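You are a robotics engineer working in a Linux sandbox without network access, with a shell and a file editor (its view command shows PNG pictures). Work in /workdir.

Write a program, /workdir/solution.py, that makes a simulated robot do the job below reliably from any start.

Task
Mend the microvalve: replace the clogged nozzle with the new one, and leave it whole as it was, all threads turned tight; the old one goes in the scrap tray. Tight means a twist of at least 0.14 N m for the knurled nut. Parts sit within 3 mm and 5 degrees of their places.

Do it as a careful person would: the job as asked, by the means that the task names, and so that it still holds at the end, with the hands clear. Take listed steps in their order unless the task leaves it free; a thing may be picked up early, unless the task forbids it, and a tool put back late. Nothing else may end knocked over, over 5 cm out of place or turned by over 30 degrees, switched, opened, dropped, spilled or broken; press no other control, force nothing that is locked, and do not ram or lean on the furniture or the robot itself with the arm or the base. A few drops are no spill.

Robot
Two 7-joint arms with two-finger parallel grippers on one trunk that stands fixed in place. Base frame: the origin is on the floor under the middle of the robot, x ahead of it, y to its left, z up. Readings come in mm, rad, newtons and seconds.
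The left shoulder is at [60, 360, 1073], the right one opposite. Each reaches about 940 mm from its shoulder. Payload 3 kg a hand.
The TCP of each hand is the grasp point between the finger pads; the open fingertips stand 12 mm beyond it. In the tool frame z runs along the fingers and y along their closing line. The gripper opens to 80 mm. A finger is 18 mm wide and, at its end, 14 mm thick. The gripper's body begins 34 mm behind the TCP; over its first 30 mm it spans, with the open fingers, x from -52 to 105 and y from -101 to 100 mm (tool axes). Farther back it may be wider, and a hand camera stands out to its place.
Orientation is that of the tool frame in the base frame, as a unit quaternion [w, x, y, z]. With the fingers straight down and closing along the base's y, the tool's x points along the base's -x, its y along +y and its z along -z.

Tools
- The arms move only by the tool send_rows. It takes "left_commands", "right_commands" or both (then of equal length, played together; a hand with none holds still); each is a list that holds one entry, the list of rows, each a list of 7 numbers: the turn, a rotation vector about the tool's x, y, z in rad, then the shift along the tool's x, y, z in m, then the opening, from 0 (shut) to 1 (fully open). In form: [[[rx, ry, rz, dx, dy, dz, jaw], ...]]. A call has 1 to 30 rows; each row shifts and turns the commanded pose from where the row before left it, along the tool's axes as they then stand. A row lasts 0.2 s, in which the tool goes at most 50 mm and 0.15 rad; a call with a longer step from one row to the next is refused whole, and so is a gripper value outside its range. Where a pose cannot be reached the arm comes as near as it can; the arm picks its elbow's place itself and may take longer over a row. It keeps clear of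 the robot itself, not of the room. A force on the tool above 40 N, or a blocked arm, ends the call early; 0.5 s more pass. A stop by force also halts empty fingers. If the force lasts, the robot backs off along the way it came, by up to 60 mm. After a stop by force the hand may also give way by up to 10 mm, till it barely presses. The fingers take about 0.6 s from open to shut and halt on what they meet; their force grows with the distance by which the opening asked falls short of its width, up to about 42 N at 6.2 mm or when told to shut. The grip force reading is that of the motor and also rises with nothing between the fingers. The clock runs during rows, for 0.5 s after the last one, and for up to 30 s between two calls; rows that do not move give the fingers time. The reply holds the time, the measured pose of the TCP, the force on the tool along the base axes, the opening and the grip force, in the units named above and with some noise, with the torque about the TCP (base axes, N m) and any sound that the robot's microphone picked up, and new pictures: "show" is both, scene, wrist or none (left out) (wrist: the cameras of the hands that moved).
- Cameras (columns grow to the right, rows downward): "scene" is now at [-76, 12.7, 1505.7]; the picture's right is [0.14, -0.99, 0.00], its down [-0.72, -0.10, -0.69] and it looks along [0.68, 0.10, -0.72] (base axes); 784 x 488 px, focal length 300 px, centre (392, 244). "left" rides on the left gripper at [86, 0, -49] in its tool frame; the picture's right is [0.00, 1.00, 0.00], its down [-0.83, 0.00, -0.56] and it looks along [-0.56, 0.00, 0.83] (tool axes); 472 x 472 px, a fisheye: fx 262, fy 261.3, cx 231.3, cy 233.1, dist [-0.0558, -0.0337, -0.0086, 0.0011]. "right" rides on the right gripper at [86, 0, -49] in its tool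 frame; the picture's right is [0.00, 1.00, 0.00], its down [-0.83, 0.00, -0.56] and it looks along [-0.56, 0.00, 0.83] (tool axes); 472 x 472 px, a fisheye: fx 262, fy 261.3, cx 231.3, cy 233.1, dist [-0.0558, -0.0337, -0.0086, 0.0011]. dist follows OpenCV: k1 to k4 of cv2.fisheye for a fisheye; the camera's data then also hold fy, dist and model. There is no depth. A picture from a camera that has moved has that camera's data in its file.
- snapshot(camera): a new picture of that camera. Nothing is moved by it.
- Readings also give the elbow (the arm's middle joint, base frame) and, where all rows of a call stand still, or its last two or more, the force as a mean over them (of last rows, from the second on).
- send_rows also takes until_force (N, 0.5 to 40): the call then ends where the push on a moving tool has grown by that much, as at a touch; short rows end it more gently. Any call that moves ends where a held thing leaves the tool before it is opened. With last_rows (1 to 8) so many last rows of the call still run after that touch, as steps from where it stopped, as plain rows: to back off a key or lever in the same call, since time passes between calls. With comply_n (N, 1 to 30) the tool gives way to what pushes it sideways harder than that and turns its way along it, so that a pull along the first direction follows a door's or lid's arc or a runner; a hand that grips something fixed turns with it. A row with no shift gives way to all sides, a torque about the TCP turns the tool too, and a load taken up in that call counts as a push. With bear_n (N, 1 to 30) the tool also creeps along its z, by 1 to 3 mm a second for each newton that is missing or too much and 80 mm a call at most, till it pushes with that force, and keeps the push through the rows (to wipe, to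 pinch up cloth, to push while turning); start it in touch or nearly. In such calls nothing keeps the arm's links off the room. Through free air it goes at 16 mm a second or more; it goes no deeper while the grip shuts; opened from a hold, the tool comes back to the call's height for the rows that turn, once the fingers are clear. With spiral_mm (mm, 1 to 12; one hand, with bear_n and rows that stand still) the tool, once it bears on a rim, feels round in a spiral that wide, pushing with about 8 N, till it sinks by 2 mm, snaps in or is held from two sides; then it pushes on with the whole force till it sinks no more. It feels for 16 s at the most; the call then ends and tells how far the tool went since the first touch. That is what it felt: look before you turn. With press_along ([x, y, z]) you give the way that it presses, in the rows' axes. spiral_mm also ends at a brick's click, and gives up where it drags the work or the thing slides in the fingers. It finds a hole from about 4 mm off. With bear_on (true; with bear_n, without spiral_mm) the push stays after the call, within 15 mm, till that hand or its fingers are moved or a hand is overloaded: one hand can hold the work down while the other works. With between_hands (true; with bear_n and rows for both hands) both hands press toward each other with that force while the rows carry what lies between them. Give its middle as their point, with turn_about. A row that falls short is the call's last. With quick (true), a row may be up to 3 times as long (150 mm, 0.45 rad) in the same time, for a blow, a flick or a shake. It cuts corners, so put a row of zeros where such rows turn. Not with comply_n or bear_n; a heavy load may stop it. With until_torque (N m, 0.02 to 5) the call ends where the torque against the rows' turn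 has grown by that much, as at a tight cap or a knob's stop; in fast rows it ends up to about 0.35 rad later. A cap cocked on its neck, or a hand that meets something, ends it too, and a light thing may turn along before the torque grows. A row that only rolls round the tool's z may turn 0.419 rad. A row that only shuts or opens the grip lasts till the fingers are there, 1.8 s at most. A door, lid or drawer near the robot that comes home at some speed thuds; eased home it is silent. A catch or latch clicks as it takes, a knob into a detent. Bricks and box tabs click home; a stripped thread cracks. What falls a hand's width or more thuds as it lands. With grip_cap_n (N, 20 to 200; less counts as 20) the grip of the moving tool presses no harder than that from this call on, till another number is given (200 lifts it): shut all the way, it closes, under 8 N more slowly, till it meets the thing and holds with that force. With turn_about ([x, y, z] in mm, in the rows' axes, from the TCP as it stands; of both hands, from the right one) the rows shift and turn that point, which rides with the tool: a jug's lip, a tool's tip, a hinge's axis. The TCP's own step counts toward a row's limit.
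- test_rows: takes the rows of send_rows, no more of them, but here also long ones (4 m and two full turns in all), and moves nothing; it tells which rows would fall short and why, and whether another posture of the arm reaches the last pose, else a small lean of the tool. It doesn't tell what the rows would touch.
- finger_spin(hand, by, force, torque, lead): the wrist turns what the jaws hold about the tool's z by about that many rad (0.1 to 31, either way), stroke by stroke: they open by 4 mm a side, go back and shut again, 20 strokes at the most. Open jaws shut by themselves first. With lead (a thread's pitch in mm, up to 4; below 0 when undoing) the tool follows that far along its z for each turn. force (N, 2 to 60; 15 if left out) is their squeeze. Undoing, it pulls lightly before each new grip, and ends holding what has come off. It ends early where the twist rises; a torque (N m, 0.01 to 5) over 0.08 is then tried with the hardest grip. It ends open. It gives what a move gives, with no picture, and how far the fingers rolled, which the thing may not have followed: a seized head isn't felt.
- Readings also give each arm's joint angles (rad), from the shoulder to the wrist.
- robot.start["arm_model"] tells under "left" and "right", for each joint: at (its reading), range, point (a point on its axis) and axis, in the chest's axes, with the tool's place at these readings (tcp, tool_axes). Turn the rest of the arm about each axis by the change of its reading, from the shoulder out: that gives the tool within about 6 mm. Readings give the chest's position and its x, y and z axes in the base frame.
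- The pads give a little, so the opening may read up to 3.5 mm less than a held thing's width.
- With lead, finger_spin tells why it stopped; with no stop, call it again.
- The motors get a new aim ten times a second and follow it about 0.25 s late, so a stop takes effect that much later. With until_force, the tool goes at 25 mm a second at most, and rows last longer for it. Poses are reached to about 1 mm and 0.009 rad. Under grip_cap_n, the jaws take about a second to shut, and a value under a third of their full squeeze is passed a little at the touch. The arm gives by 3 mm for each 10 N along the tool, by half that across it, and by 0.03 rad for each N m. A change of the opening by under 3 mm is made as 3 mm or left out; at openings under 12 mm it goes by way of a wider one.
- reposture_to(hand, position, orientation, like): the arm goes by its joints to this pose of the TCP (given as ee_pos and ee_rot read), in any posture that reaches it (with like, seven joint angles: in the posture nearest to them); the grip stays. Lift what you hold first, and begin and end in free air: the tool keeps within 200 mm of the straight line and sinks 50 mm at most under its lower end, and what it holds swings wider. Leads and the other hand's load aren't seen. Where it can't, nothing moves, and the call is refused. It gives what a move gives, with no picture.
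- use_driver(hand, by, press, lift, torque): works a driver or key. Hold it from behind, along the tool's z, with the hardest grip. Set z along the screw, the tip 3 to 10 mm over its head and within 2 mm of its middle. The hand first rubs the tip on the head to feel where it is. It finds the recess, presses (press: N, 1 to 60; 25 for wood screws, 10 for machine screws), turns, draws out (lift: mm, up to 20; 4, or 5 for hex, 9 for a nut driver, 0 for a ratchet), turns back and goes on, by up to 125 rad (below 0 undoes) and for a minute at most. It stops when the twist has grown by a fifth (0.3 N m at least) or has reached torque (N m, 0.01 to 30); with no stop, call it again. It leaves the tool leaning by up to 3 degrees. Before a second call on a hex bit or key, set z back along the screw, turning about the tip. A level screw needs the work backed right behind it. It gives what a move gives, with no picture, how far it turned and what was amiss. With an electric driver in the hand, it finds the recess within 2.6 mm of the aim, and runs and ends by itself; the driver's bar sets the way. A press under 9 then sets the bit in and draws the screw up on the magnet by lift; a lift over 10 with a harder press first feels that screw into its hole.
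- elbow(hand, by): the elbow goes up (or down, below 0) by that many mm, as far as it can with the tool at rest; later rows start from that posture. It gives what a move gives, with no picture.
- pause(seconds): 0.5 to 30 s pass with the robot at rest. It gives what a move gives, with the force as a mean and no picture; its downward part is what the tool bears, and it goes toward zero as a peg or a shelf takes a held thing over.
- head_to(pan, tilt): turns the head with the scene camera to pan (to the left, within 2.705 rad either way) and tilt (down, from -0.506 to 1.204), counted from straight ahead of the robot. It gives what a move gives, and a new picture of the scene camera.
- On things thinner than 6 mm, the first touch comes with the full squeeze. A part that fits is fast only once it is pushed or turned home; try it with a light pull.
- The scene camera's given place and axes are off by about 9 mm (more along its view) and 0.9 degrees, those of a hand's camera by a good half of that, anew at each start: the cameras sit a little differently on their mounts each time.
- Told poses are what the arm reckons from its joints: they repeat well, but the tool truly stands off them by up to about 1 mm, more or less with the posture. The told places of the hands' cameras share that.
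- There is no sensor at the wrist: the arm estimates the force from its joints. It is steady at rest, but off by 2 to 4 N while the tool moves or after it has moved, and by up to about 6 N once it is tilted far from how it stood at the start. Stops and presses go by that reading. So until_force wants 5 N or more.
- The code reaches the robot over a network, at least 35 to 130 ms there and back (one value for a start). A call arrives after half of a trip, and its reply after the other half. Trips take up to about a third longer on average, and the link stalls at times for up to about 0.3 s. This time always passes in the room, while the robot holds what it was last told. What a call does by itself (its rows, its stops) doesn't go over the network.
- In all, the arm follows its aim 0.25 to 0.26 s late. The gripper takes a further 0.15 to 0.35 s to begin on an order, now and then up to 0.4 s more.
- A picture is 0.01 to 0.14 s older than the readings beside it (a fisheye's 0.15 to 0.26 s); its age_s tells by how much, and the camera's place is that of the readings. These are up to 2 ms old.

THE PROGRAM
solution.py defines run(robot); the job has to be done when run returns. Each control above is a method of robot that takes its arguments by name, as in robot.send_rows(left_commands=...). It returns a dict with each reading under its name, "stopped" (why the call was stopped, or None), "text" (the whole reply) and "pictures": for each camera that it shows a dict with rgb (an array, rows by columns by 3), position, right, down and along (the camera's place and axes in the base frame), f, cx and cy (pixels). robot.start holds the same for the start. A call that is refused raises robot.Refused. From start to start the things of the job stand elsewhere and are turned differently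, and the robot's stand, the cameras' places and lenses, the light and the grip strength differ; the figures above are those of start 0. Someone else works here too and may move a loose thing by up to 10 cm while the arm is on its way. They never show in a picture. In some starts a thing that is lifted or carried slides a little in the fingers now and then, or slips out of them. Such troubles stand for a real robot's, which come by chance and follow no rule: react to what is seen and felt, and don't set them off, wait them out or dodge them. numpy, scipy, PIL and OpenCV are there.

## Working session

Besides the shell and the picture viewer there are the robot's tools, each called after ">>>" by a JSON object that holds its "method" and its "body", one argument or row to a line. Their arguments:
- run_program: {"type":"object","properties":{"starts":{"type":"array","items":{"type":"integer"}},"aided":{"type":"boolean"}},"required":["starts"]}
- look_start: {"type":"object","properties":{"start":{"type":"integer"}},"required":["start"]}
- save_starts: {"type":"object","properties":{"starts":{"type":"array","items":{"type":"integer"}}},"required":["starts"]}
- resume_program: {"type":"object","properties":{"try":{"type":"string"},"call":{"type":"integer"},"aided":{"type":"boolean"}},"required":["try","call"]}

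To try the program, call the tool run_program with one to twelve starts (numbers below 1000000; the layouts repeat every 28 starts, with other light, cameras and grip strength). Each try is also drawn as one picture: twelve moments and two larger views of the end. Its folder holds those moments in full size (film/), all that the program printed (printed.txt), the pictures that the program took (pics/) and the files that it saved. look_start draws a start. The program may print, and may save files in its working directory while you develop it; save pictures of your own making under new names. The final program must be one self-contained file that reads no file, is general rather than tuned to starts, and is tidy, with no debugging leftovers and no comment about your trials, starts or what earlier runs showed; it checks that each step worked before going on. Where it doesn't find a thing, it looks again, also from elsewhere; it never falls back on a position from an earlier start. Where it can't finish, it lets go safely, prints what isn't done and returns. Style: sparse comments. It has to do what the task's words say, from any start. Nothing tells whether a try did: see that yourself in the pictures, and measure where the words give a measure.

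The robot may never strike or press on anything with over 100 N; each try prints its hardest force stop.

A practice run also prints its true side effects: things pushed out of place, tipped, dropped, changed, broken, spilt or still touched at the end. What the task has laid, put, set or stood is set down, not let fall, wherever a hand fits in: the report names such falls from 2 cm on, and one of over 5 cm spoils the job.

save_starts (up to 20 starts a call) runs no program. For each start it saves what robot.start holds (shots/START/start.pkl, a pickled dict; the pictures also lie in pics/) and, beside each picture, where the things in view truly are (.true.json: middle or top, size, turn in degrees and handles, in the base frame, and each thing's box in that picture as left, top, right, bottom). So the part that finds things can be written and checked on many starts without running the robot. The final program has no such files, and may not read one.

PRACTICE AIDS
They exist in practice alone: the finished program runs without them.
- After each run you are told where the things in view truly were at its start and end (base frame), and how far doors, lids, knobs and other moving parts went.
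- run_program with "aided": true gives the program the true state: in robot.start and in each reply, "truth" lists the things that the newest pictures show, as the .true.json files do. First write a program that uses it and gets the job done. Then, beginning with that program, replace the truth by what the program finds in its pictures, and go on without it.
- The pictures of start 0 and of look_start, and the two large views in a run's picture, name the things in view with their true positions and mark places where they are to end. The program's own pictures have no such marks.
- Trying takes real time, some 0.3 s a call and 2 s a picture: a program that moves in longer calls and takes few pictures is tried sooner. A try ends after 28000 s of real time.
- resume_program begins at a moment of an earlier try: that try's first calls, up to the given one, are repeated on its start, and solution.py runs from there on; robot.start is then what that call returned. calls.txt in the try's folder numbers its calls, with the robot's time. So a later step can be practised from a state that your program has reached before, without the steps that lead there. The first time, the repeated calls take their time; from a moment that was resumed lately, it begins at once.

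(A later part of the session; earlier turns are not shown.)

```bash
cd /workdir && cat src/60_finding.py src/70_handling.py
```

```text
SEARCH_PLACES = [(0, -100, 10), (190, -10, 10), (-190, -60, 10), (0, 100, 10), (210, -150, 10), (-200, 90, 10)]
LIKELY = 0.28  # the least match that is acted on when nothing better is found


class Finder(Cell):
    """Finding the valve and the loose things."""

    def hood_guesses(self, view):
        guesses = []
        for blob in view.blobs((view.yellow < -0.19) & (view.red < -0.14), least=40):
            point = view.on_level(blob.mean(0), USUAL_BENCH_HEIGHT + self.hood.seat[2, 3])
            area = len(blob) * (np.linalg.norm(point - view.eye) / view.lens['f']) ** 2
            if 1200 < area < 12000 and np.linalg.norm(point[:2]) < 1000:
                guesses.append(point)
        return sorted(guesses, key=lambda p: np.linalg.norm(p[:2]))

    def overhead_pair(self, arm, point):
        """Two pictures from above everything, a sideways step apart."""
        heading = bearing(point * [1, 1, 0])
        R, views = hand_axes(heading, 5), []
        for side in (arm.sign, -arm.sign):
            T = pose([*(point + turn(Z * heading) @ [-90, 70 * side, 0])[:2], USUAL_BENCH_HEIGHT + OVERHEAD + 20], R)
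            while arm.stretch(T) > STRETCH - 15:
                T = shifted(T, 10 * unit((arm.shoulder - T[:3, 3]) * [1, 1, 0]))
            if not (self.travel(arm, T) if self.bench is not None else arm.go(T)):
                raise Trouble('the arm was stopped on its way')
            views.append(arm.view())
        return views

    def mask(self, part, view):
        """The pixels of the part's colour, but for those on other things like it."""
        mask = part.shape.colour(view)
        if part in (self.old, self.new):
            other = self.old.boxes + self.tray.boxes if part is self.new else self.new.boxes
            pixels = np.argwhere(mask)
            depth = (BRASS_FITTING.at(self.bench) + other).hit(view.eye, view.rays(pixels[:, ::-1]), 3.0)
            mask[tuple(pixels[np.isfinite(depth)].T)] = False
        return mask

    def patch_at(self, part, view, point):
        """The largest patch of the part's colour about the point's place in the picture."""
        mask, sight = part.shape.colour(view), point - view.eye
        pixels = np.argwhere(mask)
        rays = view.rays(pixels[:, ::-1])
        mask[tuple(pixels[np.linalg.norm(np.cross(rays, sight), axis=1) > 1.6 * part.shape.radius].T)] = False
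        pixel, span = view.project(point), part.shape.radius * view.lens['f'] / np.linalg.norm(sight)
        blobs = [b for b in view.blobs(mask, least=25) if np.linalg.norm(b - pixel, axis=1).min() < 0.5 * span]
        return max(blobs, key=len, default=None)

    def rim(self, shape, view, blob, screens=NOTHING, depth=np.inf, about=None):
        """The outline points that are not hidden and lie near the shape at the pose given."""
        pixels = view.outline(blob, shape.tint)
        rays = view.rays(pixels)
        keep = (screens.hit(view.eye, rays, 2.0) >= depth) & np.isinf(view.fingers.hit(view.eye, rays, 1.5))
        if about is not None and keep.any():
            keep &= np.abs(off_silhouette(shape.pieces, about, view.T, view.own_rays(pixels))) < 0.35 * shape.radius + 3
        return view, pixels[keep]

    def hood_rims(self, views, point):
        blobs = [(view, self.patch_at(self.hood, view, point)) for view in views]
        rims = [self.rim(HOOD, view, blob) for view, blob in blobs if blob is not None]
        return [rim for rim in rims if len(rim[1]) > 30]

    def place_valve(self, hood):
        yaw = bearing(hood[:3, 0])
        if turn(Z * yaw)[:2, 1] @ hood[:2, 3] < 0:
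            yaw += 180
        self.bench = pose(hood[:3, 3], turn(Z * yaw)) @ inv(self.hood.seat)
        for part in self.parts:
            if part.fitted:
                part.T = self.bench @ part.seat

    def find_valve(self):
        """Returns two overhead pictures of it."""
        for arm in self.arms:
            self.withdraw(arm)
        pan, tilt = self.robot.start['head pan, tilt']
        for aside in (0, 0.5, -0.5):
            view = View(self.robot.head_to(pan=pan + aside, tilt=tilt)['pictures']['scene'])
            for point in self.hood_guesses(view)[:3]:
                arm = self.active = self.nearer_arm(point + [0, -55, 0])
                views = self.overhead_pair(arm, point)
                rims = self.hood_rims(views, point)
                if len(rims) == 2:
                    point, _ = crossing(*(a for v, pixels in rims for a in (v.eye, v.rays(pixels.mean(0)))))
                    fits = [fit_pose(HOOD.pieces, pose(point, turn(Z * yaw)), rims, sliding(30, 40) + [[0, 0, 20, 0, 0, 0]])
                            for yaw in range(0, 180, 45)]
                    hood, match = max(fits, key=lambda f: f[1])
                    if match > 0.5:
                        self.place_valve(hood)
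                        return views
                self.withdraw(arm)
        raise Trouble('the valve was not found')

    def nearer_arm(self, point):
        return min(self.arms, key=lambda arm: np.linalg.norm(point - arm.shoulder))

    def adjust_mount(self, arm, rims, height_known):
        """Fits the camera's seat on the hand and the hood's pose to several views."""
        rays = [(view.told, view.own_rays(pixels)) for view, pixels in rims]
        spread = np.array([4, 4, 8, 0.5, 0.5, 0.5, 20, 20, 0.01 if height_known else 10, 0.01, 0.01, 10])

        def misses(x):
            mount, hood = nudged(np.eye(4), x[:6]), nudged(self.hood.T, x[6:])
            return [off_silhouette(HOOD.pieces, hood, told @ mount, own) * 150 / np.linalg.norm((hood - told)[:3, 3])
                    for told, own in rays]

        x = np.zeros(12)
        for scale in (3.0, 0.4):
            x = least_squares(lambda x: np.concatenate([x / spread] + [0.4 * softened(m / scale) for m in misses(x)]),
                              x, method='lm', xtol=1e-5, ftol=1e-5).x
        if np.median(np.abs(np.concatenate(misses(x)))) > 0.6:
            return False
        arm.mount, self.hood.T = nudged(np.eye(4), x[:6]), nudged(self.hood.T, x[6:])
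        return True

    def touch_top(self, arm, point, heading):
        """The height of what lies under the shut fingers near the point."""
        touch = pose(point + Z * FINGERTIP, hand_axes(heading))
        self.travel(arm, shifted(touch, Z * 25))
        if arm.opening > 0:
            arm.jaws(0.0)
        arm.go(shifted(touch, Z * 10))
        felt = arm.feel(shifted(touch, -Z * 10))
        height = arm.T[2, 3] - FINGERTIP - 0.5
        arm.go(shifted(touch, Z * 25))
        return height if felt else None

    def calibrate(self, arm, views=()):
        """Looks at the hood from several sides; returns its outlines once they give the camera's seat."""
        close = []
        for count in range(1, 8):
            close += filter(None, [self.look(arm, self.hood.middle, (150, 190, 240), close[-3:], self.hood)])
            rims = self.hood_rims([*views, *close], self.hood.middle)
            if count >= 4 and len(rims) >= 4 and self.adjust_mount(arm, rims, self.main.calibrated):
                return rims
        return None

    def measure_valve(self, arm, views):
        """The valve's exact place, from pictures of the hood and a touch on it."""
        rims = self.calibrate(arm, views) or self.calibrate(arm)
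        if not rims:
            raise Trouble('the hand camera could not be calibrated')
        self.place_valve(self.hood.T)
        top = self.touch_top(arm, apply(self.hood.T, Z * HOOD.top), self.work_heading(arm)[0])
        arm.jaws(FULL_OPENING)
        if top is None:
            raise Trouble('the hood is not where it was seen')
        self.hood.T[2, 3] = top - HOOD.top
        self.adjust_mount(arm, rims, True)
        self.place_valve(self.hood.T)
        arm.calibrated = True

    def work_heading(self, arm):
        """The heading along the valve that leaves the arm most leeway at the nuts, and that leeway."""
        options = []
        for heading in bearing(self.bench[:3, 0]) + np.array([0, 180]):
            poses = np.array([pose(apply(self.bench, nut.seat[:3, 3] + Z * 10), hand_axes(heading + a))
                              for nut in self.nuts for a in (-55, 0, 55)])
            options.append((arm.leeway(poses).min(), -abs(arm.roll(poses[1])), heading))
        leeway, _, heading = max(options)
        return heading, leeway

    def measure_leaflet(self, views):
        points = apply(inv(self.bench), printed_points(*views))
        points = points[(points[:, 1] > 60) & (np.abs(points[:, :2]).max(1) < 500)
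                        & (points[:, 2] > 15) & (points[:, 2] < OVERHEAD)]
        terms, best = np.column_stack([np.ones(len(points)), points[:, 0], points[:, 2]]), np.zeros(0, bool)
        for trio in np.random.default_rng(0).integers(0, max(1, len(points)), (300 * (len(points) > 9), 3)):
            plane = np.linalg.lstsq(terms[trio], points[trio, 1], rcond=None)[0]
            near = np.abs(terms @ plane - points[:, 1]) < 4
            if near.sum() > best.sum() and 0 < plane[2] < 1.2:
                best = near
        if best.sum() < 10:
            return False
        foot, askew, slope = np.linalg.lstsq(terms[best], points[best, 1], rcond=None)[0]
        along, normal = unit(np.array([1, askew, 0])), unit(np.array([-askew, 1, -slope]))
        face = pose((0, foot, 0), np.column_stack([along, normal, np.cross(along, normal)]))
        extent = apply(inv(face), points[best])[:, 0]
        self.leaflet = Boxes.spanning((extent.min() - 70, extent.max() + 70, 0, 60, 0, 320)).at(self.bench @ face)
        return True

    def use(self, arm):
        """Makes way for the arm, and calibrates its camera the first time."""
        for _ in range(3):
            if self.active is not arm or arm.twist > 75:
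                self.withdraw(self.active)
                self.active = arm
            if arm.calibrated:
                return arm
            arm.calibrated = True
            if (self.hood.lost or not self.calibrate(arm)) and not self.hood.fitted:
                self.locate(self.hood)
                arm.calibrated = False
        raise Trouble('the hand camera could not be calibrated')

    def sightings(self, part, view):
        """Places where the picture shows something like the part, each with its pixels."""
        shape, found = part.shape, []
        for blob in view.blobs(self.mask(part, view)):
            point = view.on_level(blob.mean(0), self.level + 0.8 * shape.top)
            distance = np.linalg.norm(point - view.eye)
            if (self.on_bench(point) and view.inside(blob.mean(0))
                    and shape.area[0] < len(blob) * (distance / view.lens['f']) ** 2 < shape.area[1]
                    and self.leaflet.hit(view.eye, unit(point - view.eye)[None])[0] > distance - 10):
                found.append((point, blob))
        return found

    def nearest_sighting(self, part, view, near, within):
        """The sighting whose line of sight passes nearest to that place."""
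        found = [(np.linalg.norm(np.cross(unit(point - view.eye), near - view.eye)), point, blob)
                 for point, blob in self.sightings(part, view)]
        distance, point, blob = min(found, key=lambda f: f[0], default=(np.inf, None, None))
        return (point, blob) if distance < within else None

    def shows(self, part, view, points):
        """Which of the points are in the picture and not behind other known things."""
        sight = points - view.eye
        shown = view.inside(view.project(points))
        depth = (self.uprights(part) + view.fingers).hit(view.eye, unit(sight[shown]), 2.0)
        shown[shown] = depth > np.linalg.norm(sight[shown], axis=1) + 4
        return shown

    def nut_at(self, views, near, step):
        """The match and the pose of a nut resting about there, with any side up."""
        floors = {round(self.floor_under(point), 1) for point in near + ring(7, 0, 4)}
        turns = [np.eye(3), turn(X * 180)] + [turn(Z * a) @ turn(Y * tilt) for tilt in (50, 90)
                                              for a in np.arange(0, 360, 20 * step)]
        guesses = [pose([*near[:2], floor + NUT.below(R)], R) for floor in floors for R in turns]
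        return fit_nut(views, guesses, square(10, step))

    def nut_sightings(self, nut, view):
        """The likeliest places of a nut: where edges of all directions crowd on the bench, and fit one."""
        us, vs = (np.arange(low, high, 2.0) for low, high in BENCH_AREA)
        grid = apply(self.bench, lattice(us, vs, [11]))
        pixels, shown = view.project(grid), self.shows(nut, view, grid) & (np.linalg.norm(grid - view.eye, axis=1) < 380)
        a, b, strength = (cv2.GaussianBlur((view.sample(cv2.GaussianBlur(image, (0, 0), 1), pixels) * shown)
                                           .reshape(len(us), -1), (0, 0), 3) for image in view.edges)
        rough = strength - np.hypot(a, b)
        peaks = np.flatnonzero((rough == cv2.dilate(rough, np.ones((9, 9)))) & (rough > 0.3))
        screws, found = SUPPORTS.at(self.bench).corners(), []
        for i in peaks[np.argsort(-rough.flat[peaks])][:12]:
            match, T = self.nut_at([view], grid[i], 1.25)
            likeness = match * rough.flat[i] - 0.1 * (np.linalg.norm(screws - T[:3, 3], axis=1).min() < 20)
            found.append((likeness, T[:3, 3]))
        return [point for likeness, point in sorted(found, key=lambda f: -f[0]) if likeness > 0.09]

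    def part_rim(self, part, view, point, blob, about=None):
        return self.rim(part.shape, view, blob, self.uprights(part), np.linalg.norm(point - view.eye) + 5, about)

    def fit_resting(self, part, rims, point):
        """The best pose on the floor there, with any side up, or else a free one."""
        shape = part.shape
        floor = self.level if part is self.tray else self.floor_under(point)
        fits = []
        for up in (Z, Y, X)[:len(shape.rests)]:
            for yaw in range(0, 360 if len(shape.pieces) > 1 else 180, 45):
                R = turn(Z * yaw) @ swing(up, Z)
                fits.append(fit_pose(shape.pieces, pose([*point[:2], floor + shape.below(R)], R), rims, sliding(20, 40)))
            fits.sort(key=lambda f: -f[1])
            if fits[0][1] > 0.8:
                return fits[0]
        T, match = fits[0]
        if len(rims) > 1 and part is not self.tray:
            free, better = max((fit_pose(shape.pieces, pose(point, start[:3, :3]), rims, np.diag([10, 10, 10, 40, 40, 40]))
                                for start, _ in fits[:8]), key=lambda f: f[1])
            differs = angle_between(free[2, :3], T[2, :3]) > 8 or abs(free[2, 3] - T[2, 3]) > 2.5
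            if better > match + 0.08 and differs and (len(shape.pieces) > 1 or self.propped(part, free)):
                return free, better
        return T, match

    def propped(self, part, T):
        """Whether something is there for the part to lean on at that pose."""
        floors = [self.floor_under(corner) for corner in apply(T, part.shape.corners)]
< truncated lines 277-532 >
... - leeway) + np.abs(arm.roll(tools) + 30) / 40
                costs += OTHER_ARM * (arm is not favourite) + self.crowding(arm, tools)
                costs += 25 * likeness(tools, failed)
                keep = np.flatnonzero((leeway > 0) & (costs < best[0]))
                if len(keep) and width + spare <= FULL_OPENING:
                    hand = PALM + fingers(width + spare)
                    gaps = np.array([hand.clearance(shifted(tools[keep], Z * z), obstacles, 7) for z in (0, 5, 18, HOVER)])
                    clear = (gaps.min(0) > 0.5) & (PALM.clearance(tools[keep], part.boxes, 7) > 4)
                    costs = np.where(clear, costs[keep] + 9 * np.maximum(0, 6 - gaps[1:].min(0)), np.inf)
                    if costs.min() < best[0]:
                        i = keep[costs.argmin()]
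                        best = costs.min(), arm, Grasp(tools[i], width + spare, grip, holds[i])
            if best[0] < ODD_GRASP:
                break
        return best

    def seat_pose(self, part, hold):
        """The tool pose that puts the part, held so, in its place on the valve."""
        arm, shape = self.main, part.shape
        if shape is NUT:
            R = hand_axes(self.work_heading(arm)[0])
            return pose(apply(self.bench, part.seat[:3, 3]) - R @ hold[:3, 3], R)
        tools = np.array([self.bench @ part.seat @ pose(R=turn(Z * a)) @ inv(hold) for a in range(0, 360, shape.symmetry)])
        room = (PALM + fingers(shape.grips[0].width + 8)).clearance(shifted(tools, Z * 4), VALVE.at(self.bench))
        costs = np.where((arm.leeway(tools) > 0) & (room > 2), np.abs(arm.roll(tools) + 30), np.inf)
        return tools[costs.argmin()] if np.isfinite(costs.min()) else None

    def square_on(self, arm):
        """Whether the jaws are flat on the faces by which the load is fitted."""
        return arm.grip is arm.load.shape.grips[0] and arm.gap < arm.grip.width + 0.7

    def ready(self, arm):
        """Whether the arm holds its load so that it can go onto the valve."""
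        shape = arm.load.shape
        return (arm is self.main and self.square_on(arm) and angle_between(arm.hold[:3, 2], -Z) < 4
                and np.linalg.norm((arm.hold - shape.hold)[:3, 3]) < 6 and self.seat_pose(arm.load, arm.hold) is not None)

    def above(self, part, tool, spare):
        """The tool pose raised till the fingertips are that far over the part."""
        top = apply(part.T, part.shape.corners)[:, 2].max()
        return shifted(tool, Z * (top + spare + reach_under(tool) - tool[2, 3]))

    def hover(self, part, tool):
        return max(shifted(tool, Z * HOVER), self.above(part, tool, 10), key=lambda T: T[2, 3])

    def take(self, arm, part, grasp):
        """From above the part: goes down and shuts the jaws on it."""
        tool = grasp.tool
        arm.go(self.above(part, tool, 5), exact=True)
        blocked = all(arm.feel(tool, force) and arm.T[2, 3] > tool[2, 3] + 2 for force in (7, 9))
        if blocked or not (arm.go(tool) and arm.grasp(grasp.grip)):
            arm.jaws(grasp.opening)
            arm.go(self.hover(part, tool))
            return False
        arm.load, arm.grip, arm.hold = part, grasp.grip, inv(arm.T) @ tool @ grasp.hold
        arm.hold[1, 3] = grasp.hold[1, 3]
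        if part.shape.flats and self.square_on(arm):
            arm.hold = arm.hold @ pose(R=turn(Z * wrap(bearing(arm.hold[1]), part.shape.symmetry)))
        return True

    def lift(self, arm, height):
        """Raises the load; lets go of it if it sticks."""
        part, start = arm.load, arm.aim
        was = start @ arm.hold
        if arm.play(arm.line(start, shifted(start, Z * height), 8)) or not self.carrying(arm):
            return self.carrying(arm)
        arm.go(start)
        self.let_go(arm)
        part.T = was
        return False

    def carrying(self, arm):
        """Whether the load is still in the jaws, be it by a thinner place; if not, it is taken to lie under them."""
        part = arm.load
        if part and not arm.holds(arm.grip):
            arm.jaws(0.0)
            arm.grip, arm.hold = next(filter(arm.holds, part.shape.grips), None), shifted(arm.hold, Z * 8)
            if arm.grip is None:
                part.T = arm.T @ arm.hold
                part.T[2, 3] = self.level + part.shape.top
                part.lost, part.tumbled, part.fitted, arm.load = True, True, False, None
        return arm.load is not None

    def drags(self, part):
        """Strokes of the shut fingers on a part's top that bring it to open ground: cost, arm, first and last pose."""
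        obstacles, uprights, hand = self.obstacles(part), self.uprights(part), PALM + fingers(0)
        top = part.middle + Z * (100 - part.boxes.hit(part.middle + Z * 100, -Z[None])[0])
        turns = [hand_axes(*angles) for angles in itertools.product(range(0, 360, 15), range(-40, 31, 10))]
        tips = [R @ [-9 * np.sign(R[2, 0].round(3)), 0, FINGERTIP] for R in turns]
        starts = np.array([pose(top - tip, R) for R, tip in zip(turns, tips)])
        starts = starts[np.min([hand.clearance(shifted(starts, Z * z), uprights, 6) for z in (-1, 20, HOVER)], 0) > 1]
        for way, length in itertools.product(ring(1, 0, 16), (30, 60, 90) if len(starts) else ()):
            goal, steps = part.middle + length * way, np.arange(10, length + 1, 10)[:, None] * way
            track = shifted([part.T] * len(steps), steps + Z * 2)
            if not self.on_bench(goal + 30 * way) or part.shape.boxes.clearance(track, obstacles).min() < 0:
                continue
            ends = shifted(starts, way * length)
            gaps = np.min([hand.clearance(tools, uprights, 6) for tools in ((starts + ends) / 2, ends)], 0)
            for arm in self.arms:
                costs = 30 * (1 + starts[:, 2, 2]) - gaps - min(uprights.distance(goal)[0], 110) + self.crowding(arm, starts)
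                costs += OTHER_ARM * (arm is not self.main) + max(0, arm.stretch_to(goal) - STRETCH + 30)
                costs[(gaps < 1) | (np.minimum(arm.leeway(starts), arm.leeway(ends)) < 2)] = np.inf
                if np.isfinite(costs.min()):
                    yield costs.min(), arm, starts[costs.argmin()], ends[costs.argmin()]

    def drag_free(self, part):
        """Slides a part away from where the jaws don't get round it."""
        for _, arm, start, end in sorted(self.drags(part), key=lambda drag: drag[0])[:8]:
            self.use(arm).opening = 0.0
            stops = self.way(arm, self.above(part, start, 10), start, end)
            if stops and arm.go(*stops):
                if arm.feel(shifted(start, -Z * 8)):
                    arm.play(arm.line(arm.aim, shifted(arm.aim, (end - start)[:3, 3]), 5), bear_n=7)
                    part.T = shifted(part.T, (arm.T - start)[:3, 3] * [1, 1, 0])
                arm.go(shifted(arm.aim, Z * HOVER))
                return

    def pick_up(self, part, favourite=None):
        """Returns the arm that holds the part."""
        failed = []
        for _ in range(9):
            for arm in self.arms:
                if arm.load is part and self.carrying(arm):
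                    return self.use(arm)
            if part.lost:
                self.locate(part)
            _, arm, grasp = self.choose_grasp(part, favourite or self.main, failed)
            if arm is None:
                self.drag_free(part)
                part.lost = True
                continue
            part.lost = not arm.calibrated
            self.use(arm).opening = grasp.opening
            if part.lost:
                continue
            planned, stops = part.T, self.way(arm, self.hover(part, grasp.tool), grasp.tool)
            if not stops:
                failed.append(grasp.tool)
                continue
            if arm.go(*stops) and self.in_place(part, arm):
                grasp = grasp._replace(tool=part.T @ inv(planned) @ grasp.tool)
                if self.take(arm, part, grasp) and self.lift(arm, 24):
                    return arm
                failed += [] if part.lost else [grasp.tool]
            part.lost = True
        raise Trouble(f'the {part.name} could not be picked up')

    def in_place(self, part, arm):
        """Checks the part's place from where the hand is, unless it is hidden from there."""
        view, marks = arm.view(), part.middle + ring(6, 0, 6)
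        hidden = self.uprights(part).hit(view.eye, unit(marks - view.eye)) < np.linalg.norm(marks - view.eye, axis=1) - 5
        return self.confirm(part, view) or hidden.any()

    def check_hold(self, arm):
        """Measures how the load has slid in the jaws, if the picture shows it well."""
        view, part, expected = arm.view(), arm.load, arm.T @ arm.hold
        x, y, z = arm.T[:3, :3].T
        if part.shape is NUT:
            match, found = fit_nut([view], [expected], np.arange(-1, 8, 0.25)[:, None] * z)
            arm.hold = inv(arm.T) @ found if match > 0.25 else arm.hold
            return
        blob = self.patch_at(part, view, expected[:3, 3])
        rim = () if blob is None else self.rim(part.shape, view, blob, about=expected)
        if rim and len(rim[1]) >= 12:
            freedom = [[*x, 0, 0, 0], [*y * 0.5, 0, 0, 0], [*z * 3, 0, 0, 0], [0, 0, 0, *y * 2]]
            found, match = fit_pose(part.shape.pieces, expected, [rim], freedom)
            if match > 0.5:
                arm.hold = inv(arm.T) @ shifted(found, -y * ((found - expected)[:3, 3] @ y))

    def free_spots(self, arm, taker):
        """Places on the bare bench for the arm's load, with costs; the taker must get there too."""
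        shape, spots, from_valve = arm.load.shape, apply(self.bench, PARKING), np.linalg.norm(PARKING, axis=1)
        room = self.room(spots, arm.load) - shape.radius
        costs = 1.5 * np.maximum(0, 40 - room) + from_valve / 10 + np.maximum(0, 120 - from_valve)
        costs += np.maximum(0, -150 - PARKING[:, 1]) / 2 + np.maximum(0, TRUNK + 90 - spots[:, 0])
        for other, apart in ((self.new, 90 + shape.radius * 1.5), (self.hood, 100)):
            if other is not arm.load and other.T is not None and not other.fitted:
                costs += np.maximum(0, apart - np.linalg.norm((spots - other.middle)[:, :2], axis=1))
        for other in {arm, taker}:
            costs += 2 * np.maximum(0, other.stretch_to(spots + Z * 15) - STRETCH + 40)
        keep = np.argsort(np.where(room > 8, costs, np.inf))[:min(120, np.sum(room > 8))]
        return costs[keep], spots[keep]

    def placings(self, arm, extras, spots):
        """Tool poses that set the load down on one of the spots, cheap ones first but varied, with their costs."""
        shape = arm.load.shape
        stance = stances(shape, arm.hold[None])[0] * (1 + arm.load.regrips)
        costs, tools = [], []
        for i, heading in itertools.product(np.argsort(stance)[:6], bearing(self.bench[:3, 0]) + np.arange(0, 360, 15)):
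            R = hand_axes(heading, PLACE_PITCHES[i])
            held = pose(R=R) @ arm.hold
            height = max(reach_under(R) + 0.6, shape.below(held[:3, :3]) - held[2, 3])
            costs.append(stance[i] + extras)
            tools.append(shifted(np.tile(pose([*-held[:2, 3], height], R), (len(spots), 1, 1)), spots))
        costs, tools = np.concatenate(costs), np.concatenate(tools)
        leeway = np.minimum(arm.leeway(tools), arm.leeway(shifted(tools, Z * HOVER)))
        costs += np.maximum(0, 20 - leeway) + np.abs(arm.roll(tools) - arm.roll(arm.aim)) / 12
        costs += 2 * self.crowding(arm, tools) + 60 * likeness(tools, arm.stopped_at)
        order = np.argsort(np.where(leeway > 2, costs, np.inf))[:min(5000, np.sum(leeway > 2))]
        hand, tools = PALM + fingers(arm.gap + 15), tools[order]
        costs = costs[order] + 3 * (14 - hand.clearance(shifted(tools, Z * 6), self.uprights(arm.load), 14))
        ranks = np.where(hand.clearance(tools, self.obstacles(arm.load), 4) < 0.3, np.inf, costs)
        for _ in range(min(10, np.isfinite(ranks).sum())):
            i = ranks.argmin()
            if self.way(arm, shifted(tools[i], Z * 25), tools[i]):
                yield costs[i], tools[i]
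            ranks += 15 * likeness(tools, [tools[i]], 0.6)
            ranks += 10 * (np.linalg.norm(tools[:, :3, 3] - tools[i, :3, 3], axis=1) < 50)

    def settled(self, part, T):
        """The pose to which the part tips and sinks from T."""
        R = T[:3, :3]
        side = max((rest[0] for rest in part.shape.rests), key=lambda up: up @ R[2])
        R = swing(R @ side, Z) @ R
        return pose([*T[:2, 3], self.floor_under(T[:3, 3]) + part.shape.below(R)], R)

    def let_go(self, arm):
        part = arm.load
        part.T, arm.load = arm.T @ arm.hold, None
        arm.jaws(max(arm.gap, arm.grip.width) + (8 if part.fitted else 14))
        arm.go(self.hover(part, arm.aim))

    def set_down(self, arm, tool):
        """Lowers the load till it touches and lets go. False if it was lost on the way."""
        part = arm.load
        if self.travel(arm, shifted(tool, Z * 25)):
            for force in (6, 9):
                if not arm.feel(shifted(tool, -Z * 8), force) or arm.T[2, 3] < tool[2, 3] + 3:
                    break
        elif self.carrying(arm):
            arm.stopped_at.append(tool)
            arm.go(shifted(arm.aim, Z * 30))
            return False
        if not self.carrying(arm):
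            return False
        regripped = not self.ready(arm)
        part.regrips += regripped
        self.let_go(arm)
        part.T = self.settled(part, part.T)
        part.lost = regripped or not self.in_place(part, arm)
        return True

    def put_aside(self, arm, taker=None):
        """Sets the load down where the taker gets a good hold of it next."""
        part, taker, best = arm.load, taker or self.main, (np.inf, None)
        for cost, tool in self.placings(arm, *self.free_spots(arm, taker)):
            part.T = self.settled(part, tool @ arm.hold)
            further = min(self.choose_grasp(part, taker)[0], 5 * REGRIP)
            best = min(best, (cost + further, tool), key=lambda b: b[0])
            if further < ODD_GRASP:
                break
        if best[1] is None:
            raise Trouble(f'there is no room to set the {part.name} down')
        return self.set_down(arm, best[1])

    def park(self, part):
        """Sets a part down out of the way, or sees that it has fallen where it does no harm."""
        for _ in range(5):
            if part.lost:
                self.locate(part)
                corners = apply(inv(self.bench) @ part.T, part.shape.corners)
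                off_valve = corners[:, 2].max() < 60 or np.linalg.norm(corners[:, :2], axis=1).min() > 150
                if off_valve and self.tray.boxes.distance(part.middle)[0] > part.shape.radius:
                    return
            if self.put_aside(self.pick_up(part)) and not part.lost:
                return
        raise Trouble(f'the {part.name} could not be set aside')
```

```bash
cd /workdir && cat src/40_arm.py src/50_cell.py
```

```text
# ---------------------------------------------------------------- arms

WRIST_BACK, WRIST_ASIDE, WRIST_BULK, STRETCH, TRUNK = 207.0, 88.0, 150.0, 716.0, 280.0
ROLL_RANGE = (-209.0, 119.0)
REST_JOINTS = [-0.28, -0.87, 0.0, 2.68, 0.0, 1.33, -0.28]  # rad
HARDEST_GRIP = 200.0
CAMERA = np.array([86.0, 0.0, -49.0])


def fingers(gap):
    spans = []
    for s in (-1, 1):
        g = s * gap / 2
        spans += [(-9, 9, g, g + s * 14, -8, 12), (-10.5, 10.5, g, g + s * 21, -21, -8),
                  (-10.5, 10.5, g, g + s * 27, -34, -21)]
    return Boxes.spanning(*spans)


PALM = Boxes.spanning((-22, 22, -101, 101, -50, -34), (-32, 32, -101, 101, -112, -50), (-52, -30, -19, 19, -82, -44),
                      (72, 84, -16, 16, -82, -55), (84, 106, -16, 16, -82, -48), (28, 80, -6, 6, -97, -65),
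                      (-45, 45, -92, 45, -155, -107), (-48, 48, -48, 48, -260, -155))
HAND_CORNERS = (PALM + fingers(20)).corners()


def reach_under(T):
    """How far the hand reaches under its TCP."""
    return -(T[..., 2, :3] @ HAND_CORNERS.T).min(-1)


class Arm:
    def __init__(self, robot, side):
        self.robot, self.side, self.sign = robot, side, 1 if side == 'left' else -1
        chest = pose(robot.start['chest position'], np.transpose(robot.start['chest axes']))
        self.shoulder = apply(chest, robot.start['arm_model'][side]['point'][0])
        self.mount, self.calibrated = np.eye(4), False
        self.load = self.hold = self.grip = None
        self.sounds, self.stopped_at = '', []
        self.read(robot.start)
        self.aim, self.opening = self.T, FULL_OPENING

    def read(self, reply):
        w, x, y, z = reply[self.side + '_ee_rot']
        self.T = pose(reply[self.side + '_ee_pos'], Rotation.from_quat([x, y, z, w]).as_matrix())
        self.gap = reply[self.side + '_finger_gap']
        self.force = np.array(reply[self.side + '_force'])
        self.twist = np.abs(np.degrees(reply[self.side + '_joint angles'])[[2, 4]]).max()
        self.reply, self.sounds = reply, self.sounds + str(reply.get('heard') or '')

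    def wrist_middle(self, T):
        z = T[..., :3, 2]
        back = T[..., :3, 3] - WRIST_BACK * z
        return back + WRIST_ASIDE * unit(np.cross(np.cross(z, self.shoulder - back), z))

    def stretch(self, T):
        return np.linalg.norm(self.wrist_middle(T) - self.shoulder, axis=-1)

    def stretch_to(self, points):
        """The stretch with the fingers pointing down at those points."""
        return self.stretch(shifted(np.tile(pose(R=FINGERS_DOWN), (*np.shape(points)[:-1], 1, 1)), points))

    def roll(self, T):
        """The last joint's angle at tool poses T."""
        x, y = np.moveaxis(np.einsum('...i,...ij->...j', self.wrist_middle(T) - T[..., :3, 3], T[..., :3, :2]), -1, 0)
        middle = np.mean(ROLL_RANGE)
        return middle + wrap(self.sign * np.degrees(np.arctan2(y, x)) - middle)

    def leeway(self, T):
        """Least of the spare stretch, the spare roll and the wrist's room before the trunk."""
        roll, ahead = self.roll(T), T[..., 0, 3] - WRIST_BACK * T[..., 0, 2]
        spare_roll = np.minimum(roll - ROLL_RANGE[0], ROLL_RANGE[1] - roll) - 6
        return np.min([STRETCH - self.stretch(T), spare_roll, (ahead - TRUNK) / 3], 0)

    def lean_and_heading(self, T):
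        lean = swing(-Z, T[:3, 2])
        heading = bearing(-(lean.T @ T[:3, 0]))
        near = bearing(T[:3, 3] - self.shoulder) + self.sign * self.roll(T)
        return Rotation.from_matrix(lean).as_rotvec(degrees=True), near + wrap(heading - near)

    def line(self, a, b, step=35.0):
        """Poses from a to b, turning the way round that the last joint allows."""
        (lean_a, head_a), (lean_b, head_b) = self.lean_and_heading(a), self.lean_and_heading(b)
        shift, lean, head = b[:3, 3] - a[:3, 3], lean_b - lean_a, head_b - head_a
        n = int(max(np.linalg.norm(shift) / step, np.hypot(np.linalg.norm(lean), head) / 7.5)) + 1
        return [pose(a[:3, 3] + t * shift, turn(lean_a + t * lean) @ turn(Z * (head_a + t * head)) @ FINGERS_DOWN)
                for t in np.arange(1, n + 1) / n]

    def path(self, stops):
        poses = []
        for before, stop in zip([self.aim, *stops], stops):
            sinking = angle_between((stop - before)[:3, 3], -Z) < 20
            poses += self.line(before, stop, 20 if sinking else 35)
        return poses

    def rows(self, poses, openings):
        rows = []
        for before, after, opening in zip([self.aim, *poses], poses, openings):
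            step = inv(before) @ after
            row = [*Rotation.from_matrix(step[:3, :3]).as_rotvec(), *step[:3, 3] / 1000, opening / FULL_OPENING]
            rows.append([float(v) for v in row])
        return {self.side + '_commands': [rows]}

    def reaches(self, stops):
        poses = self.path(stops)
        poses = poses[::-1 - len(poses) // 30][::-1]
        return 'every row is in reach' in self.robot.test_rows(**self.rows(poses, [self.opening] * len(poses)))['text']

    def play(self, poses, openings=None, **options):
        """Runs through the poses, one a row. False if the call was stopped."""
        openings = [self.opening] * len(poses) if openings is None else openings
        for i in range(0, len(poses), 30):
            self.read(self.robot.send_rows(**self.rows(poses[i:i + 30], openings[i:i + 30]), **options))
            self.aim, self.opening = poses[i:i + 30][-1], openings[i:i + 30][-1]
            if self.reply['stopped'] or 'bear_n' in options:
                self.aim = self.T
            if self.reply['stopped']:
                return False
        return True

    def go(self, *stops, exact=False):
        """Moves through free air and comes to rest; with exact, corrects what is left of the error."""
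        poses = self.path(stops)
        for _ in range(3 if exact else 1):
            if not self.play(poses + [stops[-1]] * 3):
                return False
            error = self.T[:3, 3] - self.aim[:3, 3]
            if np.linalg.norm(error) > 6:
                self.aim = self.T
                return False
            skew = Rotation.from_matrix(self.T[:3, :3] @ self.aim[:3, :3].T).as_rotvec(degrees=True)
            self.aim = nudged(self.aim, np.concatenate([0.7 * error, 0.4 * skew]))
            poses = self.line(self.aim, stops[-1])
            if np.linalg.norm(error) < 0.5:
                break
        return True

    def untwist(self, rest):
        """Goes to the rest pose by the joints, with upper arm and forearm rolled back to their middle."""
        x, y, z, w = Rotation.from_matrix(rest[:3, :3]).as_quat().tolist()
        with suppress(self.robot.Refused):
            self.read(self.robot.reposture_to(hand=self.side, position=rest[:3, 3].tolist(),
                                              orientation=[w, x, y, z], like=REST_JOINTS))
            self.aim = self.T

    def feel(self, goal, force=6.0):
        """Creeps toward the goal. True if something stopped the hand."""
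        return not self.play(self.line(self.aim, goal, 4.0), until_force=force)

    def jaws(self, opening):
        self.play([self.aim] * 2, [min(opening, FULL_OPENING)] * 2, grip_cap_n=HARDEST_GRIP)

    def grasp(self, grip):
        self.jaws(0.0)
        return self.holds(grip)

    def holds(self, grip):
        return grip.width - 4.0 < self.gap < grip.width + grip.spread

    def body(self):
        boxes = PALM + fingers(max(self.gap, self.opening))
        return boxes + self.load.shape.boxes.at(self.hold) if self.load else boxes

    def view(self):
        picture = self.robot.snapshot(camera=self.side)['pictures'][self.side]
        return View(picture, self, fingers(self.gap).at(self.T))


# ---------------------------------------------------------------- the work cell

HOVER, OVERHEAD = 40.0, 300.0
PARKING = lattice(range(-270, 281, 20), range(-190, 71, 20), [0])


class Cell:
    """What is known of the bench, and moving the hands about it."""

    def __init__(self, robot):
        self.robot = robot
        self.arms = [Arm(robot, 'left'), Arm(robot, 'right')]
        self.main = self.active = self.bench = None
        self.leaflet = NOTHING
        self.hood = Part('hood', HOOD, (0, 0, 82))
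        self.nuts = [Part('nut', NUT, (s * STUD_OFFSET, 0, 92)) for s in (-1, 1)]
        self.plate = Part('heater plate', PLATE, (0, 0, 80.5))
        self.old = Part('clogged nozzle', OLD_NOZZLE, (0, 0, 80.5))
        self.new = Part('new nozzle', NEW_NOZZLE, (0, 0, 80.5), fitted=False)
        self.tray = Part('scrap tray', TRAY)
        self.parts = [self.hood, *self.nuts, self.plate, self.old, self.new, self.tray]

    @property
    def level(self):
        return self.bench[2, 3]

    def uprights(self, without=None):
        boxes = (VALVE + PEGS).at(self.bench) + self.leaflet
        for part in self.parts:
            if part is not without and part not in [arm.load for arm in self.arms]:
                boxes += part.boxes
        return boxes

    def obstacles(self, without=None):
        return self.uprights(without) + SUPPORTS.at(self.bench)

    def room(self, spots, without=None):
        """How far the bench is bare around the spots."""
        return (self.uprights(without) + Boxes(SUPPORTS.T[1:], SUPPORTS.half[1:]).at(self.bench)).distance(spots)

    def floor_under(self, point):
        floors = SUPPORTS.at(self.bench) + self.tray.boxes
        return self.level + 200 - floors.hit(np.array([*point[:2], self.level + 200]), -Z[None])[0]

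    def crowding(self, arm, poses):
        """How far the wrist's bulk may reach into the leaflet at those tool poses."""
        return np.maximum(0, WRIST_BULK - self.leaflet.distance(arm.wrist_middle(poses)))

    def on_bench(self, point):
        return all(low < c < high for c, (low, high) in zip(apply(inv(self.bench), point), BENCH_AREA))

    def rest_pose(self, arm):
        return pose(arm.shoulder + [280, arm.sign * 80, 50], hand_axes(0))

    def withdraw(self, arm):
        goal = self.rest_pose(arm)
        if self.bench is None:
            arm.go(shifted(arm.aim, Z * max(0, goal[2, 3] - arm.aim[2, 3])), goal)
        elif np.linalg.norm(arm.T[:3, 3] - goal[:3, 3]) > 20:
            self.travel(arm, goal)
        if arm.twist > 8 and arm.T[2, 3] > goal[2, 3] - 200:
            arm.untwist(goal)

    def route(self, arm, start, goal, margin):
        """The lowest up, across and down way that keeps the margin."""
        body, obstacles = arm.body(), self.obstacles()
        lowest = max(start[2, 3], goal[2, 3])
        for z in np.arange(lowest, max(lowest + 1, self.level + 380), 15):
            up, over = shifted(start, Z * (z - start[2, 3])), shifted(goal, Z * (z - goal[2, 3]))
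            across = np.array(arm.line(up, over, 12))
            upright = np.array(arm.line(start, up, 12) + arm.line(over, goal, 12))
            at_ends = body.clearance([start, goal], obstacles).min()
            if (min(arm.leeway(across).min(), arm.leeway(upright).min()) > min(0, arm.leeway(start)) - 4
                    and body.clearance(across, obstacles).min() >= margin
                    and body.clearance(upright, obstacles).min() >= min(margin, at_ends) - 2):
                return [up, over, goal]
        return None

    def way(self, arm, goal, *beyond):
        """Stops to the goal that keep clear and that the arm can follow, also to the poses beyond."""
        near = unit((arm.shoulder - self.bench[:3, 3]) * [1, 1, 0])
        via = pose(self.bench[:3, 3] + 70 * near + Z * 230, hand_axes(bearing(-near)))
        for margin, goals in ((14, [goal]), (6, [goal]), (6, [via, goal])):
            legs = [self.route(arm, a, b, margin) for a, b in zip([arm.aim, *goals], goals)]
            if all(legs) and arm.reaches(sum(legs, []) + list(beyond)):
                return sum(legs, [])
        return None

    def travel(self, arm, goal):
        """False if the hand lost its load or was stopped on the way."""
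        stops = self.way(arm, goal) or self.route(arm, arm.aim, goal, 2)
        if not stops:
            raise Trouble('there is no clear way for the hand')
        return arm.go(*stops)

    def look(self, arm, point, ranges=(130, 170, 220, 290), earlier=(), without=None, face=None):
        """A picture of the point, at an angle to the earlier views or onto a face; None if the hand finds no place."""
        options = []
        for heading, pitch, aside, distance in itertools.product(range(0, 360, 15), (-15, 0, 15, 30), (12, 34), ranges):
            R = hand_axes(heading, pitch)
            sight = R @ turn(-Y * aside) @ Z
            cost = (distance - ranges[0]) / 5 + abs(pitch) / 1.5 + abs(aside + pitch - 34) / 4
            cost += sum(max(0, 48 - angle_between(sight, point - view.eye)) * 1.5 for view in earlier)
            if face is not None:
                cost += 3 * max(0, angle_between(-sight, face) - 45)
            options.append((cost, pose(point - distance * sight - R @ CAMERA, R)))
        costs, poses = map(np.array, zip(*options))
        costs += np.abs(arm.roll(poses) - arm.roll(arm.aim)) / 15 + self.crowding(arm, poses)
        fine = arm.leeway(poses) > 4
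        costs, poses = costs[fine], poses[fine]
        costs[arm.body().clearance(poses, self.obstacles()) < 14] = np.inf
        screens, marks = self.uprights(without), point + np.vstack([ring(12, -6, 4), [0, 0, 10]])
        for i in np.argsort(costs)[:300]:
            eye = apply(poses[i], CAMERA)
            costs[i] += 20 * np.sum(screens.hit(eye, unit(marks - eye)) < np.linalg.norm(marks - eye, axis=1) - 8)
        for i in np.argsort(costs)[:10]:
            stops = np.isfinite(costs[i]) and self.way(arm, poses[i])
            if stops and arm.go(*stops):
                return arm.view()
        return None
```

```bash
cd /workdir && cat dev/tr.sh; cat dev/odd.sh; awk '$1>=170 && $1<=260' runs/042_start412/trace.txt | cut -c1-220 | head -70; cat runs/042_start412/printed.txt | head
```

```text
#!/bin/bash
# tr.sh run_start from to [regex]
awk -v a=$2 -v b=$3 '$1>=a && $1<=b' runs/$1/trace.txt | grep -E "${4:-.}" | grep -v -E "${X:-stroke|look ->}" | sed -e 's/stopped in row \([0-9]*\) ([a-z]* hand): /r\1 /g' -e 's/  */ /g' -e 's/\[ /[/g' -e 's/ \]/]/g' -e 's/ f\[[^]]*\]//' -e 's/the force on the too/F/' -e 's/truetilt/tt/' | cut -c1-${W:-160} | head -${N:-40}
#!/bin/bash
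# odd.sh run start... : unusual lines of the traces
r=$1; shift
for s in "$@"; do echo "== $s"; grep -E "STOP|BEAR|LOST|(confirm|seated|resists|grasp|stroke|measure|twist|adjust_mount|choose_placing).*-> (False|None)|> locate|NOTE" runs/${r}_start$s/trace.txt | sed -e 's/stopped in row \([0-9]*\) ([a-z]* hand): /r\1 /g' -e 's/\["[a-z]* joints allow[^"]*", //' -e 's/  */ /g' | cut -c1-${W:-170} | head -${N:-30}; done
  172   stroke -> True <[-29.1  -0.2 107.5] h-128 p-0> gap20.5 f[ 0.3 -0.1 -0.6] tz0.12
  176   stroke -> True <[-28.9  -0.3 107.3] h-128 p0> gap20.3 f[-1.6  2.7 -0.9] tz-0.04
  181   stroke -> True <[-28.9  -0.4 107. ] h-128 p-0> gap20.0 f[-2.4  0.8 -1. ] tz0.10
  182   feel <[-29.3  -0.6 111.8] h-128 p-0> 7 -> False <[-29.2  -0.4 112.7] h-128 p-0> j61 gap20.0 f[-0.4  1.4 -2.2]  
  183  > put_aside R
  183   choose_grasp -> (0.1,R,<[  30.  -130.    15.5] h165 p0> open34 grip20 hold[0.  0.  8.5]) 
  183   > set_down R <[  30.  -130.    15.5] h-120 p-0>
  185    TEXT stopped in row 1 (right hand): the held thing left the tool; the commanded pose is now the measured one
  185    STOP <[-29.2  -0.5 127.8] h-128 p-0> j62 gap0.0 f[-4.   2.1 -2.1] stopped in row 1 (right hand): the held thing left 
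  186  > locate nut
  191   look -> v8 <[-70.3  23.3 170.6] h-30 p30>
  196   look -> v9 <[92.7 -3.9 84.7] h-45 p0>
  202   look -> v10 <[59.3 39.4 99.4] h-165 p-0>
  202   measure nut (v9,v10) [51.  37.3  7. ] -> (0,None)  m0.00
  206   look -> v11 <[ 44.6  47.4 104. ] h120 p30>
  206   measure nut (v9,v10,v11) [51.  37.3  7. ] -> (0.1,<[43.1 36.9 15. ] y94 t0@0>)  m0.13 err[ 37.4 -12.5 -76.9] dyaw-26 truetilt0
  206   > withdraw R
  220    untwist <[ 480.2 -184.1  402.9] h90 p-0> -> None NOTE twist 1
  231   look -> v12 <[ -75.7 -107.3   90.8] h-75 p-0>
  234   look -> v13 <[-103.   -36.6   67.8] h-45 p30>
  234   measure nut (v12,v13) [-90.  -48.5   9.8] -> (0,None)  m0.00
  241   look -> v14 <[-103.3  -44.8   69. ] h165 p-0>
  241   measure nut (v12,v13,v14) [-90.  -48.5   9.8] -> (0,None)  m0.00
  246   look -> v15 <[ -29.6 -124.6  172.2] h90 p15>
  251   look -> v16 <[-110.8   50.5   68.6] h90 p0>
  256   look -> v17 <[-123.6   34.4   68.9] h-165 p-0>
  256   measure nut (v16,v17) [-111.    37.    10.3] -> (0,None)  m0.00
Stopped: the nut was not found. Not done: take the first nut off, take the second nut off, take the heater plate off, scrap the clogged nozzle, seat the new nozzle, put the heater plate back, screw the second nut on tight, screw the first nut on tight, snap the hood on, check the scrap tray
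real 711 s, 87 pictures
```

```bash
cd /workdir && sed -n 270,480p src/60_finding.py
```

```text
            if better > match + 0.08 and differs and (len(shape.pieces) > 1 or self.propped(part, free)):
                return free, better
        return T, match

    def propped(self, part, T):
        """Whether something is there for the part to lean on at that pose."""
        floors = [self.floor_under(corner) for corner in apply(T, part.shape.corners)]
        return np.ptp(floors) > 2 or part.shape.boxes.clearance(T, self.uprights(part))[0] < 4

    def measure_nut(self, nut, views, near):
        views = [view for view in views if self.shows(nut, view, near[None] + Z * 5)[0]]
        if len(views) < 3:
            return 0, None
        T = self.nut_at(views, near, 0.8)[1]
        guesses = [T, T @ pose(Z * 4, turn(X * 180))] if abs(T[2, 2]) < 0.1 else [T]
        fits = [fit_nut(views, [nudged(guess, [0, 0, 0, 0, 0, a]) for a in range(-12, 13, 4)], square(2, 0.25))
                for guess in guesses]
        match, T = max(((match + 0.15 * (0.7 - bore_shade(views, T)), T) for match, T in fits), key=lambda f: f[0])
        return (match, T) if self.uprights(nut).distance(T[:3, 3])[0] > 4 else (0, None)

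    def measure(self, part, views, near):
        """The match and the pose of a loose part about that place, from views of it."""
        shape = part.shape
        if shape is NUT:
            return self.measure_nut(part, views, near)
        seen = [(view, *s) for view in views for s in [self.nearest_sighting(part, view, near, shape.radius + 50)] if s][-2:]
        if len(seen) < min(2, len(views)):
            return 0, None
        point = seen[0][1]
        if len(seen) > 1:
            point, miss = crossing(*(a for view, _, blob in seen for a in (view.eye, view.rays(blob.mean(0)))))
            if miss > 0.4 * shape.radius + 2 or not -5 < point[2] - self.level < 125:
                return 0, None
        rims = [rim for rim in (self.part_rim(part, view, point, blob) for view, _, blob in seen) if len(rim[1]) > 10]
        if not rims:
            return 0, None
        T, match = self.fit_resting(part, rims, point)
        if len(shape.pieces) == 1:
            last = np.eye(4) if part.T is None else part.T
            alike = [T @ np.diag([a, b, a * b, 1]) for a in (1, -1) for b in (1, -1)]
            T = max(alike, key=lambda S: 9 * S[2, 2] + np.sum(S[:3, :3] * last[:3, :3]))
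        return match, T

    def confirm(self, part, view):
        """Refines the part's pose from one picture. False if it isn't about where it was."""
        shape, middle = part.shape, part.middle
        if shape is NUT:
            match, T = fit_nut([view], [part.T], square(5, 0.25))
            found = match > (0.25 if part.T[2, 2] > 0.9 else 0.17)
        else:
            blob = self.patch_at(part, view, middle)
            rim = () if blob is None else self.part_rim(part, view, middle, blob, part.T)
            if not rim or len(rim[1]) < 12:
                return False
            T, match = fit_pose(shape.pieces, part.T, [rim], sliding(4, 10))
            found = match > 0.5
        if found and np.linalg.norm(T[:3, 3] - middle) < 5:
            part.T = T
            return True
        return False

    def darkest(self, end):
        """How dark the hood's face toward that end of its z gets; NaN if it cannot be seen."""
        face = apply(self.hood.T, lattice(range(-38, 39, 2), range(-12, 13, 2), [end * HOOD.top]))
        arm = self.use(self.arm_for(self.hood.middle))
        view = self.look(arm, face.mean(0), (170, 220, 290), face=end * self.hood.T[:3, 2])
        return np.percentile(view.sample(view.level, view.project(face)), 5) if view else np.nan

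    def upside_down(self):
        """Whether the hood is open where its top was taken to be: by touch if it stands, else by its dark inside."""
        hood = self.hood
        if hood.T[2, 2] < 0.98:
            return self.darkest(1) < self.darkest(-1)
        top = apply(hood.T, Z * HOOD.top)
        arm, heading = max(itertools.product(self.arms, bearing(hood.T[:3, 0]) + np.array([-90, 90])),
                           key=lambda o: min(o[0].leeway(pose(top, hand_axes(o[1]))), 10) + (o[0] is self.main))
        return self.touch_top(self.use(arm), top, heading) is None

    def looks(self, part, point, count, earlier=(), ranges=None):
        """Up to so many pictures of that place, from different sides."""
        views = list(earlier)
        ranges = ranges or ((130, 170, 220, 290) if part.shape.radius < 30 else (200, 240, 290))
        for _ in range(count):
            view = self.look(self.use(self.arm_for(point)), point, ranges, views[-2:], part)
            if view is None:
                return
            views.append(view)
            yield view

    def inspect(self, part, near, views):
        """Looks at that place from more sides; the best match and pose of the part there."""
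        best = 0, None
        for count, view in enumerate(self.looks(part, near, 4, views)):
            views = [*views, view]
            if len(views) > 1:
                best = max(best, self.measure(part, views, near), key=lambda f: f[0])
            if best[0] > part.shape.certain or (count > 1 and best[0] < 0.8 * LIKELY):
                break
        return best

    def note_tray(self, views):
        for point, _ in self.sightings(self.tray, views[0]) + self.sightings(self.tray, views[-1]):
            match, T = self.measure(self.tray, views, point)
            if match > 0.35:
                self.tray.T = T
                return

    def search_views(self, part):
        """Pictures of where the part was last, then of all the bench; and whether each is a close one."""
        places = apply(self.bench, SEARCH_PLACES)
        if part.T is not None:
            places = sorted(places, key=lambda p: np.linalg.norm(p - part.middle))
            for view in self.looks(part, part.middle, 2):
                yield view, True
        for point in places:
            for view in self.looks(part, point, 2, ranges=(240, 300)):
                if part is not self.tray and not self.confirm(self.tray, view):
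                    self.note_tray([view])
                yield view, False

    def locate(self, part):
        """Finds a loose part and measures how it lies."""
        tried, best = [], (0, None)
        for view, close in self.search_views(part):
            spots = self.nut_sightings(part, view) if part.shape is NUT else [p for p, _ in self.sightings(part, view)]
            for spot in [s for s in spots[:3] if sum(np.linalg.norm(s - t) < 18 for t in tried) < 2][:2]:
                tried.append(spot)
                near = close and np.linalg.norm(spot - view.eye) < 170 + 2 * part.shape.radius
                best = max(best, self.inspect(part, spot, [view] * bool(near)), key=lambda f: f[0])
                if best[0] > part.shape.certain:
                    break
            if best[0] > part.shape.certain:
                break
        if best[0] < LIKELY:
            raise Trouble(f'the {part.name} was not found')
        part.T, part.lost = best[1], False
        part.tumbled |= part.T[2, 2] < 0.98
        if part is self.hood and part.tumbled and self.upside_down():
            part.T = part.T @ pose(R=turn(X * 180))

    def arm_for(self, point):
        """The main arm, unless the place is out of its reach."""
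        return self.main if self.main.stretch_to(point + Z * 10) < STRETCH + 60 else self.nearer_arm(point)

    def note_new_nozzle(self, views):
        self.new.T = None
        for point, _ in self.sightings(self.new, views[0]):
            if self.nearest_sighting(self.new, views[1], point, 12):
                self.new.T, self.new.lost = pose(point), True

    def merit(self, arm):
        """How well an arm is placed for the job: by its leeway at the nuts, and by what else it reaches."""
        spots = apply(self.bench, PARKING)
        free = (self.room(spots) > 30) & (spots[:, 0] > TRUNK + 70) & (arm.stretch_to(spots + Z * 15) < STRETCH - 30)
        has_nozzle = self.new.T is not None and arm.stretch_to(self.new.middle) < STRETCH - 10
        return 10 * min(self.work_heading(arm)[1], 25) + free.sum() + 30 * has_nozzle + 8 * (arm is self.active)

    def survey(self):
        views = self.find_valve()
        if not self.measure_leaflet(views):
            self.leaflet = Boxes.spanning((-350, 350, 120, 200, 0, OVERHEAD)).at(self.bench)
        self.note_tray(views)
        self.note_new_nozzle(views)
        self.main = max(self.arms, key=self.merit)
        if self.main is not self.active:
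            self.withdraw(self.active)
            self.active = self.main
            views = self.overhead_pair(self.main, self.hood.middle)
        self.measure_valve(self.main, views)
        self.measure_leaflet(views)
        self.note_tray(views)
        if self.tray.T is None:
            self.locate(self.tray)
        self.note_new_nozzle(views)
        if self.new.T is None:
            self.locate(self.new)
```

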